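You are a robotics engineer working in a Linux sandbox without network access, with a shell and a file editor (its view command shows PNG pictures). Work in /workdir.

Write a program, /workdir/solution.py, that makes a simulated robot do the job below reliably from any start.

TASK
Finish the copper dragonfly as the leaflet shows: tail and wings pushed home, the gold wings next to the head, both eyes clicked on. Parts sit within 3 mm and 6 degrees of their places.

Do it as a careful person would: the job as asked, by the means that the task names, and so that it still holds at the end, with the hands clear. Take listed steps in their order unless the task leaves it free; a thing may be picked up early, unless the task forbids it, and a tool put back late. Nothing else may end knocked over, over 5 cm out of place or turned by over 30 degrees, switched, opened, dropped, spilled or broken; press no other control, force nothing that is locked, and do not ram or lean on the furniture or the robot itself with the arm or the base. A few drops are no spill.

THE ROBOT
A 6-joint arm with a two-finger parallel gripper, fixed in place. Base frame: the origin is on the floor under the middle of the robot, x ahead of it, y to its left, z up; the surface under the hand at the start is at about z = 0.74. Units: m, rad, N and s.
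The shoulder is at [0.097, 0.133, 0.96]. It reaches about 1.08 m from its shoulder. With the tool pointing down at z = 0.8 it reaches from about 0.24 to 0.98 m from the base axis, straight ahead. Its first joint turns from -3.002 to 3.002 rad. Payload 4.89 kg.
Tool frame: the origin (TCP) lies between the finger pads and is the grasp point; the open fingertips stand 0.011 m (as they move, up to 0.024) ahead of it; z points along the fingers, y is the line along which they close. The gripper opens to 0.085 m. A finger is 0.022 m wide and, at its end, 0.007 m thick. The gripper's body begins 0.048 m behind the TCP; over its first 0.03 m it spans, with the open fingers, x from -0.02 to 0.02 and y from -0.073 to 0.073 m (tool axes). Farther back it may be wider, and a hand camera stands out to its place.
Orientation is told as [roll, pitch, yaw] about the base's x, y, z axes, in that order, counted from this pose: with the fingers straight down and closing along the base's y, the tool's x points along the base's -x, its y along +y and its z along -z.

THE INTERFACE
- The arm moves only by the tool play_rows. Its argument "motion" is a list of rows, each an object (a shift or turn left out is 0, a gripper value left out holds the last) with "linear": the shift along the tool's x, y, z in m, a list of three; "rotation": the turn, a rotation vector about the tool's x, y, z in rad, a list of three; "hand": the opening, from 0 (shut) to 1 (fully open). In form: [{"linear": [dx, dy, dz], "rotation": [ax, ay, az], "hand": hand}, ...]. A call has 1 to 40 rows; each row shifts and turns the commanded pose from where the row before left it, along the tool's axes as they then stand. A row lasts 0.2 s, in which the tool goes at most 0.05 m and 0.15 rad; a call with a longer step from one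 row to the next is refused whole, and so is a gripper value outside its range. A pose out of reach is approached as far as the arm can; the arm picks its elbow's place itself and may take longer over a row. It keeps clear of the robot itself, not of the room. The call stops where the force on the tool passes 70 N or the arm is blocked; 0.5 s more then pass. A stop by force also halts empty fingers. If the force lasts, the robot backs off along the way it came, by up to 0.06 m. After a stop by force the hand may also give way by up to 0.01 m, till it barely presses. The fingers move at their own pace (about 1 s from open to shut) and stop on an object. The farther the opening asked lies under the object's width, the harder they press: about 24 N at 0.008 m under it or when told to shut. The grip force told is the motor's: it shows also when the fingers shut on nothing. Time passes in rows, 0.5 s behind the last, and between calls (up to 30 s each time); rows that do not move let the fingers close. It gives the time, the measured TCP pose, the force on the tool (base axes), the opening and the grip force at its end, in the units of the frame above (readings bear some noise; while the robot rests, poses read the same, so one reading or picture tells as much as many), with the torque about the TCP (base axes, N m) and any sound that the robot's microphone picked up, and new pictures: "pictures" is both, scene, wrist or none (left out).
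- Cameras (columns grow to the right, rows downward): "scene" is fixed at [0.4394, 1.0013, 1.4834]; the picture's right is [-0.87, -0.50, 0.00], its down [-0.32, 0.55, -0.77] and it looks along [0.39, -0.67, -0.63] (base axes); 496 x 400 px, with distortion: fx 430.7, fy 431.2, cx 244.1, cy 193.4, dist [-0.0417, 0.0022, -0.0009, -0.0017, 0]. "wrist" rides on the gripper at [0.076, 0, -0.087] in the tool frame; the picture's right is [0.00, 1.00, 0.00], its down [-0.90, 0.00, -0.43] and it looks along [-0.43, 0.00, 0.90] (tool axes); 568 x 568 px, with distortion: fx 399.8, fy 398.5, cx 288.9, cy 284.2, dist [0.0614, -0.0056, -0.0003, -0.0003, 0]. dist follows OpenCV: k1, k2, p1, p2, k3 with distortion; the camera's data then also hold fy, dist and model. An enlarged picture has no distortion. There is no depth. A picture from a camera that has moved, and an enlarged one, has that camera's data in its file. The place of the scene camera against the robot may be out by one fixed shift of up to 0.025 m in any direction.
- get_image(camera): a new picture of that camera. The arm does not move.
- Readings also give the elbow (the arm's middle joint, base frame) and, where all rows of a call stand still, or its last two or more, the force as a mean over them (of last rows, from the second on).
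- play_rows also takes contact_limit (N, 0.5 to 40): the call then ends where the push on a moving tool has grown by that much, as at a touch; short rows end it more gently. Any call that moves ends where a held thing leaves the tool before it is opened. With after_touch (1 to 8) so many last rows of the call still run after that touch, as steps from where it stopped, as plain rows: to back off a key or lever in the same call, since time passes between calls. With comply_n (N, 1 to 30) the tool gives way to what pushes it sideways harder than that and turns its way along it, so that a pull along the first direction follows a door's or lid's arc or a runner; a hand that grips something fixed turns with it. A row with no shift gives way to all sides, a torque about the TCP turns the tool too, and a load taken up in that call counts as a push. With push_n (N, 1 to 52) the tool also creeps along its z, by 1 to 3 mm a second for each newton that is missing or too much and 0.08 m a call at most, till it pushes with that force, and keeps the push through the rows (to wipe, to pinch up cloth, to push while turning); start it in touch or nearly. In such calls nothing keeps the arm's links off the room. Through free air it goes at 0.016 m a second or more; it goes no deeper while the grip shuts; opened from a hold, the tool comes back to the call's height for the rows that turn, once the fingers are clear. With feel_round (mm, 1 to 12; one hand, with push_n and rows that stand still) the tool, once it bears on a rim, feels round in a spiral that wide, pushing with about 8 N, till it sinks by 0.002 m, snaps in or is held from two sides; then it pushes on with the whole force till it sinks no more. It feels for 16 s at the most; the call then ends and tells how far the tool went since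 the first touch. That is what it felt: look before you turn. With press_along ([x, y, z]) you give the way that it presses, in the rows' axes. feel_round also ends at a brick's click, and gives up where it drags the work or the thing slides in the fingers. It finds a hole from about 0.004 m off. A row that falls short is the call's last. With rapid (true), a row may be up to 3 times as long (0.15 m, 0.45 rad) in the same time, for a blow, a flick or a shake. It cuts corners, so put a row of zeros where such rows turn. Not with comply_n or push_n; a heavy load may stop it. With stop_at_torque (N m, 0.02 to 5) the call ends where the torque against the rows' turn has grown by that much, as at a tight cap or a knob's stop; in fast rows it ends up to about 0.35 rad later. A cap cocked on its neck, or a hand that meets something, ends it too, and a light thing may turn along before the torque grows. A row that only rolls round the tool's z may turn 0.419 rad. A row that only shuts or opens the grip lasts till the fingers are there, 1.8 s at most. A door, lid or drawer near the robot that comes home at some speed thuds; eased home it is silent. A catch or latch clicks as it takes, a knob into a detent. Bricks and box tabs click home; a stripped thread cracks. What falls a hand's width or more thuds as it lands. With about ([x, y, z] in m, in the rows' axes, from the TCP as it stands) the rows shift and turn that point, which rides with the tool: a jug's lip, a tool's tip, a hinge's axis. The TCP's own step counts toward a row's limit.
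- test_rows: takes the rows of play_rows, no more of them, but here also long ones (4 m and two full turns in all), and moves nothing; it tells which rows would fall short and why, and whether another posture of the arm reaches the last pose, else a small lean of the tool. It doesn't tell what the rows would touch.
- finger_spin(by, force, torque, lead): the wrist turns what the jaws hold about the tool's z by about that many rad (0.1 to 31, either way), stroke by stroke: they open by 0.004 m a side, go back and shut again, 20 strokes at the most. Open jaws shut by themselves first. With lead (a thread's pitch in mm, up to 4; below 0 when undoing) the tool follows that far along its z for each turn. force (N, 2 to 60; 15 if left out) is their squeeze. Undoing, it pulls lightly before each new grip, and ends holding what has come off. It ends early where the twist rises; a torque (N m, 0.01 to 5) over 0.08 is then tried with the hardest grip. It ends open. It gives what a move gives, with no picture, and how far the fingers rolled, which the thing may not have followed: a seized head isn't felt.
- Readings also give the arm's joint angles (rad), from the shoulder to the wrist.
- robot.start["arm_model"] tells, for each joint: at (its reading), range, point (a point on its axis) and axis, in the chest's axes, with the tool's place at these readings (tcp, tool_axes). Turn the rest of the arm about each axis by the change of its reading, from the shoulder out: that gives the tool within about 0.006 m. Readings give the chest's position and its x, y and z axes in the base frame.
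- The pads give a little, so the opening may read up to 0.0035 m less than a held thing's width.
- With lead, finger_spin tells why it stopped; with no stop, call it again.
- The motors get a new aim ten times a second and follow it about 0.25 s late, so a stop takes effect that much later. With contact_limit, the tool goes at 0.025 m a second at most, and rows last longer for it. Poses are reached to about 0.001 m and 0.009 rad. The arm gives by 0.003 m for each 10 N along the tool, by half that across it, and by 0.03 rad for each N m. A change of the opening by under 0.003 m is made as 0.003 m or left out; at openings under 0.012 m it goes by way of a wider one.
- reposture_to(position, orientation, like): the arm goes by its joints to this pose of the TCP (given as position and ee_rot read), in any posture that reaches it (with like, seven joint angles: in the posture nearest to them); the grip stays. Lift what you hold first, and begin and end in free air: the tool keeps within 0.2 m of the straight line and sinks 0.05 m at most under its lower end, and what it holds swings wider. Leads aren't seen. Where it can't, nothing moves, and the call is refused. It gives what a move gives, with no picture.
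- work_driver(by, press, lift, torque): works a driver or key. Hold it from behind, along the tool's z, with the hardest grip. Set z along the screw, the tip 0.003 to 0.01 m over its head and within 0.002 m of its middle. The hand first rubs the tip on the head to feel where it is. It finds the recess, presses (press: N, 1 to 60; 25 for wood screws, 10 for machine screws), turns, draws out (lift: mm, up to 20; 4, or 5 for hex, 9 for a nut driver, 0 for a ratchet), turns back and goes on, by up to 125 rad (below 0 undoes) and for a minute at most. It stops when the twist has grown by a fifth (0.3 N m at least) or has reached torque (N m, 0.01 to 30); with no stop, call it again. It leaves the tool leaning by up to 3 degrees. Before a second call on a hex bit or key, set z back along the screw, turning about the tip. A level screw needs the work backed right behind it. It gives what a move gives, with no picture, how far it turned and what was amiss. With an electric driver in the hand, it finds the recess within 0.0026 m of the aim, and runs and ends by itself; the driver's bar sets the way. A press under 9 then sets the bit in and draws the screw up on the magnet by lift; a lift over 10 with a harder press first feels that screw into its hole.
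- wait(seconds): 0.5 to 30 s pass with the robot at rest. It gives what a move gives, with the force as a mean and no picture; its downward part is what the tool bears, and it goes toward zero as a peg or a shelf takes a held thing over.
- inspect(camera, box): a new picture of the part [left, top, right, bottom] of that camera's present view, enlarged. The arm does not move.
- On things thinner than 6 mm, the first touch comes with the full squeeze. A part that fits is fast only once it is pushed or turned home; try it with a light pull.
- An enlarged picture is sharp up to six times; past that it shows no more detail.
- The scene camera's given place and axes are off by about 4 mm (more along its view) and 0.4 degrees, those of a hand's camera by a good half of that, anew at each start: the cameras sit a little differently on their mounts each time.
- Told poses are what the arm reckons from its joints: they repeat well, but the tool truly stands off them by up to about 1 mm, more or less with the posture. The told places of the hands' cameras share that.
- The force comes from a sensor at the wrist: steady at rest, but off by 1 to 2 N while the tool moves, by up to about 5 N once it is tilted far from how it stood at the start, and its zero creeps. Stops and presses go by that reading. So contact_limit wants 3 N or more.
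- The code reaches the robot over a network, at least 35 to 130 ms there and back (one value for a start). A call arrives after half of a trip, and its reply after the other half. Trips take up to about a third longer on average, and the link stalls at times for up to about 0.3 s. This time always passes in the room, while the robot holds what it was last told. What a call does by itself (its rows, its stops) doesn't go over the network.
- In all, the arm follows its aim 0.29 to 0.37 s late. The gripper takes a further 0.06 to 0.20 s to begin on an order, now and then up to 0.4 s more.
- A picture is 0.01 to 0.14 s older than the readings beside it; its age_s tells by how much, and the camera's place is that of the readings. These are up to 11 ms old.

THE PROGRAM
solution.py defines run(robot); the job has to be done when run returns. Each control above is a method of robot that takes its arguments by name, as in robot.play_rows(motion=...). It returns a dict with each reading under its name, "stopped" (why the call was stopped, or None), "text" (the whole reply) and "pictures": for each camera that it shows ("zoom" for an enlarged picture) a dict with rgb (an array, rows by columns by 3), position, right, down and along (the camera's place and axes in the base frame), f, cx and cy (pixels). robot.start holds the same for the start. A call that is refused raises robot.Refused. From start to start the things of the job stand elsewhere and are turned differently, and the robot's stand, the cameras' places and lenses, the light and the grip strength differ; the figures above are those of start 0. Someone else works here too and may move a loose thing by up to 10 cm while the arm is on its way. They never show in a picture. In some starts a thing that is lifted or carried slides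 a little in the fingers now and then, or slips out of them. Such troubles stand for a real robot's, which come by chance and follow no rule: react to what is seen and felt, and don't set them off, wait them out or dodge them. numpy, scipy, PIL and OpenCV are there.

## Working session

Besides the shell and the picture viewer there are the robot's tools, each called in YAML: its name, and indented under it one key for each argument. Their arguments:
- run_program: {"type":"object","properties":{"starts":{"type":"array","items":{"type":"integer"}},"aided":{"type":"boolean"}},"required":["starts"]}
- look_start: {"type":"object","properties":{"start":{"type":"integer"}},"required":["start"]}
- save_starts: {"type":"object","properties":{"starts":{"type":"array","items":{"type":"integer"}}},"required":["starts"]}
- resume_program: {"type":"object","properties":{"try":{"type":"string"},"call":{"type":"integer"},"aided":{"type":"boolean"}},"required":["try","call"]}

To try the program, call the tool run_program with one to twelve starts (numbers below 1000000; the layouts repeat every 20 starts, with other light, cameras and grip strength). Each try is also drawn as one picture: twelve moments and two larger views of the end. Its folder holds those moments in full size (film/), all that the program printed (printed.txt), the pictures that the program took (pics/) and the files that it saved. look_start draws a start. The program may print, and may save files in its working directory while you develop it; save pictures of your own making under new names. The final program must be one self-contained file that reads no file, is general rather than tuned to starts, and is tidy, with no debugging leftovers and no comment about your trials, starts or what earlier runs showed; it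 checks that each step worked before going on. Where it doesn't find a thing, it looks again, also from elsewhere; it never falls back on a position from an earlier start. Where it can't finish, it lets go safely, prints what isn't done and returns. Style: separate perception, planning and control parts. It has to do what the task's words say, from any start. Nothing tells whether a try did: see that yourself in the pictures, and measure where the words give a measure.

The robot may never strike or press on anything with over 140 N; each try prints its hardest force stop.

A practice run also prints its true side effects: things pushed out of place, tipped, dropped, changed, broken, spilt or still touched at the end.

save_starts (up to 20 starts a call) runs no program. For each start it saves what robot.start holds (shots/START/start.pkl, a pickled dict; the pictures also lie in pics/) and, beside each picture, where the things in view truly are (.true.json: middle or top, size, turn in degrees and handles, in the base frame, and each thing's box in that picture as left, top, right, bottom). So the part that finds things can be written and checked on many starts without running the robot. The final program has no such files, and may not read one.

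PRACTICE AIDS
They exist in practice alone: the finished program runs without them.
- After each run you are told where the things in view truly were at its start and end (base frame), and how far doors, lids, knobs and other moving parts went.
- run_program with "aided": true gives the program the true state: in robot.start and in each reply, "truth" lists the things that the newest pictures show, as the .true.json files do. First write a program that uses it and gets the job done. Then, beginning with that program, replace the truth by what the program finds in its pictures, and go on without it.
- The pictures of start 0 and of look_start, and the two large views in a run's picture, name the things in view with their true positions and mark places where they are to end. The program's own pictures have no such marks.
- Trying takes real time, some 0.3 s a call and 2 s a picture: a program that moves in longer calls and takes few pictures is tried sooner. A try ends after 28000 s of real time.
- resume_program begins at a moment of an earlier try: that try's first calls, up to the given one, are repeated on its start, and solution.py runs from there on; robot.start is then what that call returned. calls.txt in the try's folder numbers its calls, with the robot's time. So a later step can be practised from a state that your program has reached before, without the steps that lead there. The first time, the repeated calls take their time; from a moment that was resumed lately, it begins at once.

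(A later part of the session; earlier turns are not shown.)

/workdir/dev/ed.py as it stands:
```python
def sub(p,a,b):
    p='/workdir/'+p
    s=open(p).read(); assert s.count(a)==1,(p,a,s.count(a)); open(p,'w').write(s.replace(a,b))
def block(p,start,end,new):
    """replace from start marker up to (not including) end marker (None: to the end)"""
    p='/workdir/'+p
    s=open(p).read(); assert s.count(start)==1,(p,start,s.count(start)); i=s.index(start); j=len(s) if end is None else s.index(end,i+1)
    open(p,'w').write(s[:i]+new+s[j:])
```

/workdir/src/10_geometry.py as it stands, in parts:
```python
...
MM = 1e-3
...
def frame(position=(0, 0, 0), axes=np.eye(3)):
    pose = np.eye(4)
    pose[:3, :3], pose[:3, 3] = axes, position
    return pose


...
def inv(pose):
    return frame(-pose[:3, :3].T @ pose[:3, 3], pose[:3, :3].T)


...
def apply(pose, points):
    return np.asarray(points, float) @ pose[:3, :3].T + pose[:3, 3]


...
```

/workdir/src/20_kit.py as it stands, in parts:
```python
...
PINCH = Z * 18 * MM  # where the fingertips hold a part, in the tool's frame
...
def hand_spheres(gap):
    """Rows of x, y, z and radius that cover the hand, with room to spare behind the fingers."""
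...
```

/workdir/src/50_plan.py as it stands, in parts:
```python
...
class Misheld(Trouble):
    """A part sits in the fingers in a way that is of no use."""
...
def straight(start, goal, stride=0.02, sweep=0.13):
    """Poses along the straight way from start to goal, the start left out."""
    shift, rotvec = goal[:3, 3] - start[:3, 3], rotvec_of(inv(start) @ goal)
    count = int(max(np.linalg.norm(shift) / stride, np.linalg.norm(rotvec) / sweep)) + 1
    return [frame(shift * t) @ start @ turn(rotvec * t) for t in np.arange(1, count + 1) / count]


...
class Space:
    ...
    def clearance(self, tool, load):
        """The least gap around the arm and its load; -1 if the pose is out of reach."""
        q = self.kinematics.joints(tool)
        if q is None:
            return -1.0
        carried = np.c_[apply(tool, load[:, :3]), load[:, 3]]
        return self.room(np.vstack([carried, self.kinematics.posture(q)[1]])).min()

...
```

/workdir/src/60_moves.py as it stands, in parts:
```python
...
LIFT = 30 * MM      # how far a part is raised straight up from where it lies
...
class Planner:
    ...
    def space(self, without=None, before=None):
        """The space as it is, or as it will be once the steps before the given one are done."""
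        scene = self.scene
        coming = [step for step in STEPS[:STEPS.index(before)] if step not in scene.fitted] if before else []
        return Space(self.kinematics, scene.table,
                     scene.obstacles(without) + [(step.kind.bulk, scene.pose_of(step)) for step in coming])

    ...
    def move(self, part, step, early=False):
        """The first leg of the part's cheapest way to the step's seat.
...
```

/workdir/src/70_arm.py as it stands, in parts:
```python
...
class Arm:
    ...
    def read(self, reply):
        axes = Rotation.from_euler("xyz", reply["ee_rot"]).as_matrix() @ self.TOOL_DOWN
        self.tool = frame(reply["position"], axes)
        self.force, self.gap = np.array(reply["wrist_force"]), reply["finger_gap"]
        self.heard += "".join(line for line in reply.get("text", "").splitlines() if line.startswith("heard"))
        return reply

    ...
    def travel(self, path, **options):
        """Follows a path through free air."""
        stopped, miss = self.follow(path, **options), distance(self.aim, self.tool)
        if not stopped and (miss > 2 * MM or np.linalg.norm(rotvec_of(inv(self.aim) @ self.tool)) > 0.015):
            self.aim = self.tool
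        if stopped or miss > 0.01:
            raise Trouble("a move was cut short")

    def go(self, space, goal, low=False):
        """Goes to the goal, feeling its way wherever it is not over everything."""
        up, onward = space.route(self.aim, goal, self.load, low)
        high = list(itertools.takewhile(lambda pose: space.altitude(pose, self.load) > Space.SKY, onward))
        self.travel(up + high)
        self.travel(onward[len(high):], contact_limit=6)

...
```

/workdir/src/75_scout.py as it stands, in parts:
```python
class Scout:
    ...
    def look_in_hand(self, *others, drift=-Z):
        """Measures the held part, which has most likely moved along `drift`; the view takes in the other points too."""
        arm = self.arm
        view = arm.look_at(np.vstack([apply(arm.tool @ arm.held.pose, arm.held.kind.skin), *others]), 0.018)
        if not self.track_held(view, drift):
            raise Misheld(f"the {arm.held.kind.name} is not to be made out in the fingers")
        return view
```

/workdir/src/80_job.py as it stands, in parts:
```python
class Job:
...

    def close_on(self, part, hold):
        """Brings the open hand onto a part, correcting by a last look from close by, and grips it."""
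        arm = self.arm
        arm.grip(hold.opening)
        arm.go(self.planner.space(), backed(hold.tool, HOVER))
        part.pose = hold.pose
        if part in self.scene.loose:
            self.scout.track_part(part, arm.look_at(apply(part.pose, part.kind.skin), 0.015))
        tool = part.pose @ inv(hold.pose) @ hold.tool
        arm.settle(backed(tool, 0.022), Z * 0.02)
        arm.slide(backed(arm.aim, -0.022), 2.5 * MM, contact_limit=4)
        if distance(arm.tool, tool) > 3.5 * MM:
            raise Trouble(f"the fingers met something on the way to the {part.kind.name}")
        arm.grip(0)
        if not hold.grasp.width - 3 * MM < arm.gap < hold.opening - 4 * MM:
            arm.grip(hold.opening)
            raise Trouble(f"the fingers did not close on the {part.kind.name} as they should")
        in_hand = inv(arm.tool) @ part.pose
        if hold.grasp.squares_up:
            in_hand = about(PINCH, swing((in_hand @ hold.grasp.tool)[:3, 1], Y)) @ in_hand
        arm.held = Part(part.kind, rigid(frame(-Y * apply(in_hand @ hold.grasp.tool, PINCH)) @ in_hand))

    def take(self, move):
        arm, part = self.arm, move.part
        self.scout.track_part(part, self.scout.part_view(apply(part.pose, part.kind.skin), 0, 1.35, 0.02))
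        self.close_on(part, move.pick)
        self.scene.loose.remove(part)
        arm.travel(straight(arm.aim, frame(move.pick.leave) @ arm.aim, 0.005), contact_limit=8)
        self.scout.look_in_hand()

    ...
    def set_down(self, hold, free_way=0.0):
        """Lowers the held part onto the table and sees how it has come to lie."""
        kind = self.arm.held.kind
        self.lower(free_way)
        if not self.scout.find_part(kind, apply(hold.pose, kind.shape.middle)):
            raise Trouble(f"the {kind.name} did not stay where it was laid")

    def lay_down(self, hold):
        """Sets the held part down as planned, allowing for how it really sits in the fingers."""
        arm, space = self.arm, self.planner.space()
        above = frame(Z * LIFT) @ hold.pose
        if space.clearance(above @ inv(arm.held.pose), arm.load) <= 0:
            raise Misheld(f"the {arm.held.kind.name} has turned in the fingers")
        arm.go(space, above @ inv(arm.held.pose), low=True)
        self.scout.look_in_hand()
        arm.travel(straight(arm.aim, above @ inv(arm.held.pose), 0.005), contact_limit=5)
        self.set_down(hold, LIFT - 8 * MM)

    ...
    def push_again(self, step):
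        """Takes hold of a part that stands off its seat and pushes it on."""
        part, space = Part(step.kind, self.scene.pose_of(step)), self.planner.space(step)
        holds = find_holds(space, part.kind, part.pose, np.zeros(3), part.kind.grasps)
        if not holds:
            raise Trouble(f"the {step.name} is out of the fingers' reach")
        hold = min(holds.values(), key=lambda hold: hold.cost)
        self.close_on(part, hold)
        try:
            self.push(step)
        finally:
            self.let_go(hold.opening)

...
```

View /workdir/pics/a.png

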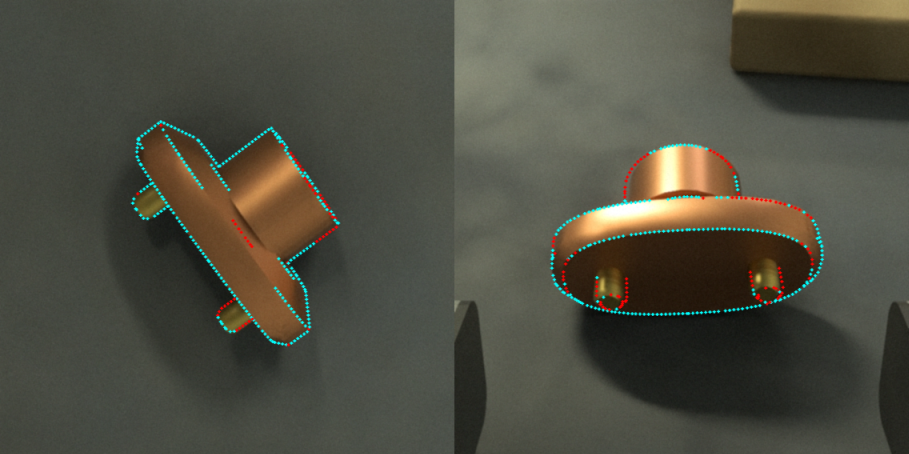

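```bash
cd /workdir && python - <<'E'
exec(open('dev/ed.py').read())
p='src/80_job.py'
sub(p,'def close_on(self, part, hold):','def close_on(self, part, hold, space):')
sub(p,'''        tool = part.pose @ inv(hold.pose) @ hold.tool
''','''        tool = part.pose @ inv(hold.pose) @ hold.tool
        if space.clearance(tool, hand_spheres(hold.opening)) < -2 * MM:
            tool = frame(apply(tool, PINCH) - apply(hold.tool, PINCH)) @ hold.tool  # no room to turn the hand
''')
sub(p,'self.close_on(part, move.pick)','self.close_on(part, move.pick, self.planner.space(part))')
sub(p,'self.close_on(part, hold)','self.close_on(part, hold, space)')
block(p,'''        above = frame(Z * LIFT) @ hold.pose
''','        self.set_down(hold, LIFT','''
        def above():
            tool = hold.pose @ inv(arm.held.pose)
            if space.clearance(frame(Z * 8 * MM) @ tool, arm.load) <= 0:
                raise Misheld(f"the {arm.held.kind.name} has turned in the fingers")
            return frame(Z * LIFT) @ tool

        arm.go(space, above(), low=True)
        self.scout.look_in_hand()
        arm.travel(straight(arm.aim, above(), 0.005), contact_limit=5)
''')
E
sh dev/build.sh; cp -r src dev/src_v6; awk 'length>120' src/*.py | wc -l
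```

```text
9
```

run_program:
  starts: [40,42,43,44,45,46,47,48,49,50,51,53]

```text
start 40: the program ran to its end; ended at 713 s after 337 calls; force stops 0; side effects: none; picture: runs/030_start40/film.png
truly, at the start (base frame, m): dragonfly body middle [0.787, 0.286, 0.817], turned -178.0 degrees; narrow gold wing middle [0.734, 0.567, 0.774], turned 71.0 degrees; narrow gold wing middle [0.74, -0.013, 0.774], turned -55.0 degrees; broad green wing middle [0.812, 0.532, 0.774], turned 71.0 degrees; broad green wing middle [0.806, 0.042, 0.774], turned -55.0 degrees; jointed tail middle [0.877, 0.088, 0.774], turned -55.0 degrees; dragonfly head middle [0.874, 0.38, 0.754], turned -180.0 degrees; bead eye middle [0.684, 0.275, 0.748], turned 151.0 degrees; bead eye middle [0.651, 0.22, 0.748], turned 22.0 degrees
truly, at the end (base frame, m): dragonfly body middle [0.787, 0.286, 0.817], turned -178.0 degrees; narrow gold wing middle [0.871, 0.315, 0.905], turned 13.0 degrees; narrow gold wing middle [0.702, 0.31, 0.905], turned 171.0 degrees; broad green wing middle [0.864, 0.259, 0.903], turned -13.0 degrees; broad green wing middle [0.712, 0.254, 0.903], turned -163.0 degrees; jointed tail middle [0.791, 0.188, 0.899], turned -88.0 degrees; dragonfly head middle [0.786, 0.332, 0.887], turned 2.0 degrees; bead eye middle [0.799, 0.333, 0.904], turned 16.0 degrees; bead eye middle [0.772, 0.332, 0.904], turned 12.0 degrees; head board middle [0.81, 0.535, 0.756], turned -109.0 degrees; tail board middle [0.805, 0.038, 0.757], turned -55.0 degrees; dragonfly leaflet middle [1.082, 0.578, 0.873], turned -91.0 degrees
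[337] The dragonfly is finished.
pictures 97 real 855 cpu 74

start 42: the program ran to its end; ended at 885 s after 383 calls; force stops 0; side effects: none; picture: runs/030_start42/film.png
truly, at the start (base frame, m): dragonfly body middle [0.693, 0.253, 0.817], turned -10.0 degrees; narrow gold wing middle [0.554, 0.491, 0.774], turned 106.0 degrees; narrow gold wing middle [0.666, 0.003, 0.774], turned -72.0 degrees; broad green wing middle [0.638, 0.507, 0.774], turned 106.0 degrees; broad green wing middle [0.745, 0.036, 0.774], turned -72.0 degrees; jointed tail middle [0.826, 0.06, 0.774], turned -72.0 degrees; dragonfly head middle [0.729, 0.363, 0.752], turned 11.0 degrees; bead eye middle [0.487, 0.285, 0.748], turned -7.0 degrees; bead eye middle [0.529, 0.307, 0.748], turned 158.0 degrees; tail board middle [0.743, 0.033, 0.757], turned -72.0 degrees; head board middle [0.635, 0.509, 0.756], turned -74.0 degrees
truly, at the end (base frame, m): dragonfly body middle [0.693, 0.253, 0.817], turned -10.0 degrees; narrow gold wing middle [0.606, 0.241, 0.905], turned -179.0 degrees; narrow gold wing middle [0.771, 0.211, 0.905], turned -21.0 degrees; broad green wing middle [0.623, 0.295, 0.903], turned 155.0 degrees; broad green wing middle [0.773, 0.269, 0.903], turned 5.0 degrees; jointed tail middle [0.709, 0.349, 0.899], turned 81.0 degrees; dragonfly head middle [0.686, 0.207, 0.887], turned 169.0 degrees; bead eye middle [0.672, 0.21, 0.904], turned 86.0 degrees; bead eye middle [0.699, 0.205, 0.904], turned -60.0 degrees; tail board middle [0.743, 0.033, 0.757], turned -72.0 degrees; head board middle [0.635, 0.509, 0.756], turned -74.0 degrees
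[59] Looking again, as the head is not where it was.
[201] Looking again, as the left gold wing can't be fitted as it sits in the fingers.
[215] put_aside  
[383] The dragonfly is finished.
pictures 118 real 1019 cpu 150

start 43: the program ran to its end; ended at 602 s after 279 calls; force stops 0; side effects: none; picture: runs/030_start43/film.png
truly, at the start (base frame, m): dragonfly body middle [0.708, 0.15, 0.817], turned 101.0 degrees; narrow gold wing middle [0.536, 0.449, 0.774], turned 78.0 degrees; narrow gold wing middle [0.708, -0.101, 0.774], turned -81.0 degrees; broad green wing middle [0.617, 0.425, 0.774], turned 78.0 degrees; broad green wing middle [0.791, -0.08, 0.774], turned -81.0 degrees; jointed tail middle [0.875, -0.07, 0.774], turned -81.0 degrees; dragonfly head middle [0.693, 0.37, 0.772], turned -102.0 degrees; bead eye middle [0.584, 0.208, 0.748], turned -76.0 degrees; bead eye middle [0.568, 0.137, 0.748], turned 37.0 degrees; tail board middle [0.789, -0.083, 0.757], turned -81.0 degrees
truly, at the end (base frame, m): dragonfly body middle [0.708, 0.15, 0.817], turned 101.0 degrees; narrow gold wing middle [0.751, 0.072, 0.905], turned -68.0 degrees; narrow gold wing middle [0.718, 0.237, 0.905], turned 90.0 degrees; broad green wing middle [0.694, 0.069, 0.903], turned -94.0 degrees; broad green wing middle [0.664, 0.218, 0.903], turned 116.0 degrees; jointed tail middle [0.612, 0.129, 0.899], turned -168.0 degrees; dragonfly head middle [0.753, 0.159, 0.887], turned -79.0 degrees; bead eye middle [0.756, 0.146, 0.904], turned -116.0 degrees; bead eye middle [0.75, 0.172, 0.904], turned -33.0 degrees; tail board middle [0.789, -0.083, 0.757], turned -81.0 degrees; head board middle [0.615, 0.427, 0.756], turned -102.0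 degrees; dragonfly leaflet middle [0.947, 0.516, 0.873], turned -82.0 degrees
[279] The dragonfly is finished.
pictures 83 real 713 cpu 52

start 44: the program ran to its end; ended at 847 s after 395 calls; force stops 0; side effects: none; picture: runs/030_start44/film.png
truly, at the start (base frame, m): dragonfly body middle [0.756, -0.017, 0.817], turned -107.0 degrees; narrow gold wing middle [0.522, 0.256, 0.774], turned 93.0 degrees; narrow gold wing middle [0.651, -0.217, 0.774], turned -96.0 degrees; broad green wing middle [0.607, 0.252, 0.774], turned 93.0 degrees; broad green wing middle [0.736, -0.219, 0.774], turned -96.0 degrees; jointed tail middle [0.821, -0.23, 0.774], turned -96.0 degrees; dragonfly head middle [0.701, 0.235, 0.772], turned -78.0 degrees; bead eye middle [0.624, -0.066, 0.748], turned 16.0 degrees; bead eye middle [0.569, -0.068, 0.748], turned 30.0 degrees; tail board middle [0.734, -0.221, 0.757], turned -96.0 degrees
truly, at the end (base frame, m): dragonfly body middle [0.756, -0.017, 0.817], turned -107.0 degrees; narrow gold wing middle [0.755, 0.071, 0.905], turned 84.0 degrees; narrow gold wing middle [0.705, -0.089, 0.905], turned -118.0 degrees; broad green wing middle [0.806, 0.047, 0.903], turned 58.0 degrees; broad green wing middle [0.762, -0.098, 0.903], turned -92.0 degrees; jointed tail middle [0.849, -0.045, 0.9], turned -17.0 degrees; dragonfly head middle [0.712, -0.004, 0.887], turned -107.0 degrees; bead eye middle [0.708, -0.016, 0.904], turned 167.0 degrees; bead eye middle [0.716, 0.009, 0.904], turned -21.0 degrees; tail board middle [0.734, -0.221, 0.757], turned -96.0 degrees; head board middle [0.605, 0.255, 0.756], turned -87.0 degrees; dragonfly leaflet middle [0.895, 0.345, 0.873], turned -88.0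 degrees
[184] Looking again, as the gold wing slipped out of the fingers.
[311] Looking again, as the right eye can't be fitted as it sits in the fingers.
[322] put_aside  
[395] The dragonfly is finished.
pictures 119 real 957 cpu 100

start 45: the program ran to its end; ended at 659 s after 317 calls; force stops 0; side effects: none; picture: runs/030_start45/film.png
truly, at the start (base frame, m): dragonfly body middle [0.823, 0.071, 0.817], turned -14.0 degrees; narrow gold wing middle [0.595, 0.397, 0.774], turned 112.0 degrees; narrow gold wing middle [0.763, -0.196, 0.774], turned -75.0 degrees; broad green wing middle [0.677, 0.421, 0.774], turned 112.0 degrees; broad green wing middle [0.843, -0.166, 0.774], turned -75.0 degrees; jointed tail middle [0.926, -0.147, 0.774], turned -75.0 degrees; dragonfly head middle [0.885, 0.306, 0.754], turned 94.0 degrees; bead eye middle [0.639, 0.122, 0.748], turned 62.0 degrees; bead eye middle [0.623, -0.024, 0.748], turned 63.0 degrees
truly, at the end (base frame, m): dragonfly body middle [0.823, 0.071, 0.817], turned -14.0 degrees; narrow gold wing middle [0.735, 0.065, 0.905], turned 177.0 degrees; narrow gold wing middle [0.898, 0.025, 0.905], turned -25.0 degrees; broad green wing middle [0.904, 0.082, 0.903], turned 1.0 degrees; broad green wing middle [0.756, 0.118, 0.903], turned 151.0 degrees; jointed tail middle [0.846, 0.166, 0.9], turned 76.0 degrees; dragonfly head middle [0.812, 0.026, 0.887], turned 167.0 degrees; bead eye middle [0.799, 0.029, 0.904], turned 158.0 degrees; bead eye middle [0.825, 0.023, 0.904], turned 25.0 degrees; tail board middle [0.842, -0.17, 0.757], turned -75.0 degrees
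[233] Looking again, as the eye slipped out of the fingers.
[317] The dragonfly is finished.
pictures 97 real 781 cpu 64

start 46: the program ran to its end; ended at 965 s after 425 calls; force stops 0; side effects: none; picture: runs/030_start46/film.png
truly, at the start (base frame, m): dragonfly body middle [0.843, 0.141, 0.817], turned -3.0 degrees; narrow gold wing middle [0.608, 0.349, 0.774], turned 82.0 degrees; narrow gold wing middle [0.68, -0.079, 0.774], turned -102.0 degrees; broad green wing middle [0.691, 0.33, 0.774], turned 82.0 degrees; broad green wing middle [0.765, -0.089, 0.774], turned -102.0 degrees; jointed tail middle [0.848, -0.109, 0.774], turned -102.0 degrees; dragonfly head middle [0.796, 0.294, 0.772], turned 131.0 degrees; bead eye middle [0.685, 0.154, 0.748], turned 113.0 degrees; bead eye middle [0.608, 0.139, 0.748], turned 16.0 degrees; head board middle [0.689, 0.333, 0.756], turned -98.0 degrees
truly, at the end (base frame, m): dragonfly body middle [0.843, 0.141, 0.817], turned -3.0 degrees; narrow gold wing middle [0.758, 0.12, 0.905], turned -172.0 degrees; narrow gold wing middle [0.926, 0.11, 0.905], turned -14.0 degrees; broad green wing middle [0.921, 0.166, 0.903], turned 11.0 degrees; broad green wing middle [0.769, 0.175, 0.903], turned 162.0 degrees; jointed tail middle [0.849, 0.239, 0.9], turned 87.0 degrees; dragonfly head middle [0.841, 0.095, 0.887], turned 176.0 degrees; bead eye middle [0.854, 0.095, 0.904], turned 95.0 degrees; bead eye middle [0.827, 0.096, 0.904], turned 117.0 degrees; tail board middle [0.762, -0.091, 0.757], turned -102.0 degrees; head board middle [0.689, 0.333, 0.756], turned -98.0 degrees
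[155] Looking again, as the green wing slipped out of the fingers.
[251] Looking again, as the gold wing slipped out of the fingers.
[309] Looking again, as the head is not where it was.
[425] The dragonfly is finished.
pictures 129 real 1035 cpu 112

start 47: the program ran to its end; ended at 693 s after 329 calls; force stops 0; side effects: none; picture: runs/030_start47/film.png
truly, at the start (base frame, m): dragonfly body middle [0.878, 0.198, 0.817], turned -157.0 degrees; narrow gold wing middle [0.686, 0.455, 0.774], turned 95.0 degrees; narrow gold wing middle [0.729, -0.013, 0.774], turned -98.0 degrees; broad green wing middle [0.771, 0.456, 0.774], turned 95.0 degrees; broad green wing middle [0.814, -0.017, 0.774], turned -98.0 degrees; jointed tail middle [0.898, -0.032, 0.774], turned -98.0 degrees; dragonfly head middle [0.906, 0.366, 0.754], turned 81.0 degrees; bead eye middle [0.605, 0.209, 0.748], turned -135.0 degrees; bead eye middle [0.726, 0.141, 0.748], turned -99.0 degrees
truly, at the end (base frame, m): dragonfly body middle [0.878, 0.198, 0.817], turned -157.0 degrees; narrow gold wing middle [0.945, 0.256, 0.905], turned 34.0 degrees; narrow gold wing middle [0.79, 0.19, 0.905], turned -168.0 degrees; broad green wing middle [0.82, 0.141, 0.903], turned -142.0 degrees; broad green wing middle [0.96, 0.201, 0.903], turned 8.0 degrees; jointed tail middle [0.917, 0.108, 0.899], turned -66.0 degrees; dragonfly head middle [0.86, 0.241, 0.887], turned 23.0 degrees; bead eye middle [0.872, 0.246, 0.904], turned 46.0 degrees; bead eye middle [0.848, 0.235, 0.904], turned -162.0 degrees; head board middle [0.768, 0.458, 0.756], turned -85.0 degrees; tail board middle [0.811, -0.019, 0.757], turned -98.0 degrees; dragonfly leaflet middle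 [1.059, 0.589, 0.873], turned -93.0 degrees
[92] Looking again, as the left green wing can't be fitted as it sits in the fingers.
[105] put_aside  
[329] The dragonfly is finished.
pictures 96 real 815 cpu 66

start 48: the program ran to its end; ended at 856 s after 378 calls; force stops 0; side effects: none; picture: runs/030_start48/film.png
truly, at the start (base frame, m): dragonfly body middle [0.718, 0.137, 0.817], turned 98.0 degrees; narrow gold wing middle [0.497, 0.43, 0.774], turned 89.0 degrees; narrow gold wing middle [0.685, -0.088, 0.774], turned -104.0 degrees; broad green wing middle [0.581, 0.421, 0.774], turned 89.0 degrees; broad green wing middle [0.769, -0.102, 0.774], turned -104.0 degrees; jointed tail middle [0.851, -0.125, 0.774], turned -104.0 degrees; dragonfly head middle [0.756, 0.27, 0.754], turned -12.0 degrees; bead eye middle [0.588, 0.114, 0.748], turned -9.0 degrees; bead eye middle [0.493, 0.073, 0.748], turned -151.0 degrees; tail board middle [0.766, -0.104, 0.757], turned -104.0 degrees
truly, at the end (base frame, m): dragonfly body middle [0.718, 0.137, 0.817], turned 98.0 degrees; narrow gold wing middle [0.733, 0.224, 0.905], turned 87.0 degrees; narrow gold wing middle [0.756, 0.058, 0.905], turned -71.0 degrees; broad green wing middle [0.699, 0.058, 0.903], turned -97.0 degrees; broad green wing middle [0.678, 0.208, 0.903], turned 113.0 degrees; jointed tail middle [0.621, 0.124, 0.899], turned -173.0 degrees; dragonfly head middle [0.764, 0.144, 0.887], turned 98.0 degrees; bead eye middle [0.762, 0.157, 0.904], turned 142.0 degrees; bead eye middle [0.766, 0.13, 0.904], turned 121.0 degrees; tail board middle [0.766, -0.104, 0.757], turned -104.0 degrees; dragonfly leaflet middle [0.954, 0.428, 0.873], turned -77.0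 degrees; head board middle [0.579, 0.423, 0.756], turned -91.0 degrees
[101] Looking again, as the tail slipped out of the fingers.
[378] The dragonfly is finished.
pictures 111 real 950 cpu 115

start 49: the program ran to its end; ended at 679 s after 316 calls; force stops 0; side effects: none; picture: runs/030_start49/film.png
truly, at the start (base frame, m): dragonfly body middle [0.843, 0.142, 0.817], turned -158.0 degrees; narrow gold wing middle [0.726, 0.37, 0.774], turned 116.0 degrees; narrow gold wing middle [0.721, -0.101, 0.774], turned -104.0 degrees; broad green wing middle [0.806, 0.4, 0.774], turned 116.0 degrees; broad green wing middle [0.806, -0.114, 0.774], turned -104.0 degrees; jointed tail middle [0.888, -0.136, 0.774], turned -104.0 degrees; dragonfly head middle [0.903, 0.327, 0.754], turned 63.0 degrees; bead eye middle [0.7, 0.037, 0.748], turned 103.0 degrees; bead eye middle [0.634, 0.169, 0.748], turned -31.0 degrees
truly, at the end (base frame, m): dragonfly body middle [0.843, 0.142, 0.817], turned -158.0 degrees; narrow gold wing middle [0.911, 0.198, 0.905], turned 33.0 degrees; narrow gold wing middle [0.755, 0.135, 0.905], turned -169.0 degrees; broad green wing middle [0.925, 0.142, 0.903], turned 7.0 degrees; broad green wing middle [0.784, 0.085, 0.903], turned -143.0 degrees; jointed tail middle [0.88, 0.051, 0.9], turned -68.0 degrees; dragonfly head middle [0.826, 0.184, 0.887], turned 22.0 degrees; bead eye middle [0.813, 0.179, 0.904], turned -69.0 degrees; bead eye middle [0.838, 0.189, 0.904], turned -33.0 degrees; head board middle [0.802, 0.401, 0.756], turned -64.0 degrees; tail board middle [0.803, -0.116, 0.757], turned -104.0 degrees; dragonfly leaflet middle [1.079, 0.478, 0.873], turned -84.0 degrees
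[316] The dragonfly is finished.
pictures 91 real 763 cpu 62

start 50: the program ran to its end; ended at 570 s after 281 calls; force stops 0; side effects: none; picture: runs/030_start50/film.png
truly, at the start (base frame, m): dragonfly body middle [0.827, 0.177, 0.817], turned 5.0 degrees; narrow gold wing middle [0.706, 0.368, 0.774], turned 121.0 degrees; narrow gold wing middle [0.666, -0.139, 0.774], turned -55.0 degrees; broad green wing middle [0.783, 0.406, 0.774], turned 121.0 degrees; broad green wing middle [0.732, -0.084, 0.774], turned -55.0 degrees; jointed tail middle [0.803, -0.037, 0.774], turned -55.0 degrees; dragonfly head middle [0.884, 0.379, 0.772], turned 172.0 degrees; bead eye middle [0.661, 0.205, 0.748], turned -135.0 degrees; bead eye middle [0.603, 0.222, 0.748], turned -163.0 degrees
truly, at the end (base frame, m): dragonfly body middle [0.827, 0.177, 0.817], turned 5.0 degrees; narrow gold wing middle [0.746, 0.143, 0.905], turned -164.0 degrees; narrow gold wing middle [0.913, 0.159, 0.905], turned -6.0 degrees; broad green wing middle [0.748, 0.2, 0.903], turned 170.0 degrees; broad green wing middle [0.9, 0.214, 0.903], turned 20.0 degrees; jointed tail middle [0.818, 0.275, 0.9], turned 96.0 degrees; dragonfly head middle [0.831, 0.131, 0.887], turned 5.0 degrees; bead eye middle [0.845, 0.133, 0.904], turned -139.0 degrees; bead eye middle [0.818, 0.13, 0.904], turned -170.0 degrees; tail board middle [0.731, -0.088, 0.757], turned -55.0 degrees; head board middle [0.779, 0.407, 0.756], turned -59.0 degrees; dragonfly leaflet middle [1.085, 0.417, 0.873], turned -86.0 degrees
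[281] The dragonfly is finished.
pictures 84 real 660 cpu 52

start 51: the program ran to its end; ended at 677 s after 312 calls; force stops 0; side effects: none; picture: runs/030_start51/film.png
truly, at the start (base frame, m): dragonfly body middle [0.707, 0.182, 0.817], turned -114.0 degrees; narrow gold wing middle [0.643, 0.466, 0.774], turned 89.0 degrees; narrow gold wing middle [0.666, -0.128, 0.774], turned -65.0 degrees; broad green wing middle [0.728, 0.457, 0.774], turned 89.0 degrees; broad green wing middle [0.74, -0.085, 0.774], turned -65.0 degrees; jointed tail middle [0.818, -0.051, 0.774], turned -65.0 degrees; dragonfly head middle [0.857, 0.407, 0.754], turned 108.0 degrees; bead eye middle [0.686, 0.304, 0.748], turned 38.0 degrees; bead eye middle [0.588, 0.189, 0.748], turned 29.0 degrees
truly, at the end (base frame, m): dragonfly body middle [0.707, 0.182, 0.817], turned -114.0 degrees; narrow gold wing middle [0.718, 0.269, 0.905], turned 77.0 degrees; narrow gold wing middle [0.648, 0.116, 0.905], turned -125.0 degrees; broad green wing middle [0.766, 0.238, 0.903], turned 51.0 degrees; broad green wing middle [0.703, 0.1, 0.903], turned -99.0 degrees; jointed tail middle [0.796, 0.141, 0.9], turned -24.0 degrees; dragonfly head middle [0.665, 0.201, 0.887], turned -113.0 degrees; bead eye middle [0.671, 0.213, 0.904], turned -4.0 degrees; bead eye middle [0.66, 0.188, 0.904], turned 179.0 degrees; head board middle [0.725, 0.46, 0.756], turned -91.0 degrees; tail board middle [0.739, -0.088, 0.757], turned -65.0 degrees
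[312] The dragonfly is finished.
pictures 89 real 765 cpu 67

start 53: the program ran to its end; ended at 741 s after 357 calls; force stops 0; side effects: none; picture: runs/030_start53/film.png
truly, at the start (base frame, m): dragonfly body middle [0.6, 0.14, 0.817], turned -86.0 degrees; narrow gold wing middle [0.476, 0.375, 0.774], turned 83.0 degrees; narrow gold wing middle [0.68, -0.129, 0.774], turned -74.0 degrees; broad green wing middle [0.56, 0.358, 0.774], turned 83.0 degrees; broad green wing middle [0.759, -0.098, 0.774], turned -74.0 degrees; jointed tail middle [0.842, -0.078, 0.774], turned -74.0 degrees; dragonfly head middle [0.649, 0.272, 0.772], turned -84.0 degrees; bead eye middle [0.501, 0.228, 0.748], turned 110.0 degrees; bead eye middle [0.567, -0.03, 0.748], turned 123.0 degrees; tail board middle [0.758, -0.102, 0.757], turned -74.0 degrees
truly, at the end (base frame, m): dragonfly body middle [0.6, 0.14, 0.817], turned -86.0 degrees; narrow gold wing middle [0.579, 0.054, 0.905], turned -97.0 degrees; narrow gold wing middle [0.568, 0.222, 0.905], turned 105.0 degrees; broad green wing middle [0.634, 0.066, 0.903], turned -71.0 degrees; broad green wing middle [0.624, 0.218, 0.903], turned 79.0 degrees; jointed tail middle [0.698, 0.146, 0.899], turned 3.0 degrees; dragonfly head middle [0.554, 0.137, 0.887], turned 94.0 degrees; bead eye middle [0.553, 0.15, 0.904], turned 177.0 degrees; bead eye middle [0.555, 0.123, 0.904], turned 132.0 degrees; head board middle [0.557, 0.36, 0.756], turned -97.0 degrees; tail board middle [0.758, -0.102, 0.757], turned -74.0 degrees
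[95] Looking again, as the tail slipped out of the fingers.
[357] The dragonfly is finished.
pictures 107 real 880 cpu 93
```

```bash
cd /workdir && ls && ls runs 2>/dev/null | tail -5; wc -l src/*.py; awk 'length>120 {print FILENAME": "FNR}' src/*.py
```

```text
dev
pics
runs
shots
solution.py
src
start0
030_start48
030_start49
030_start50
030_start51
030_start53
   175 src/10_geometry.py
   311 src/20_kit.py
   243 src/30_fit.py
   166 src/40_survey.py
   143 src/45_scene.py
   213 src/50_plan.py
   191 src/60_moves.py
   131 src/70_arm.py
   206 src/75_scout.py
   277 src/80_job.py
  2056 total
src/20_kit.py: 37
src/20_kit.py: 227
src/20_kit.py: 240
src/20_kit.py: 260
src/20_kit.py: 263
src/20_kit.py: 277
src/40_survey.py: 34
src/75_scout.py: 52
src/80_job.py: 58
```

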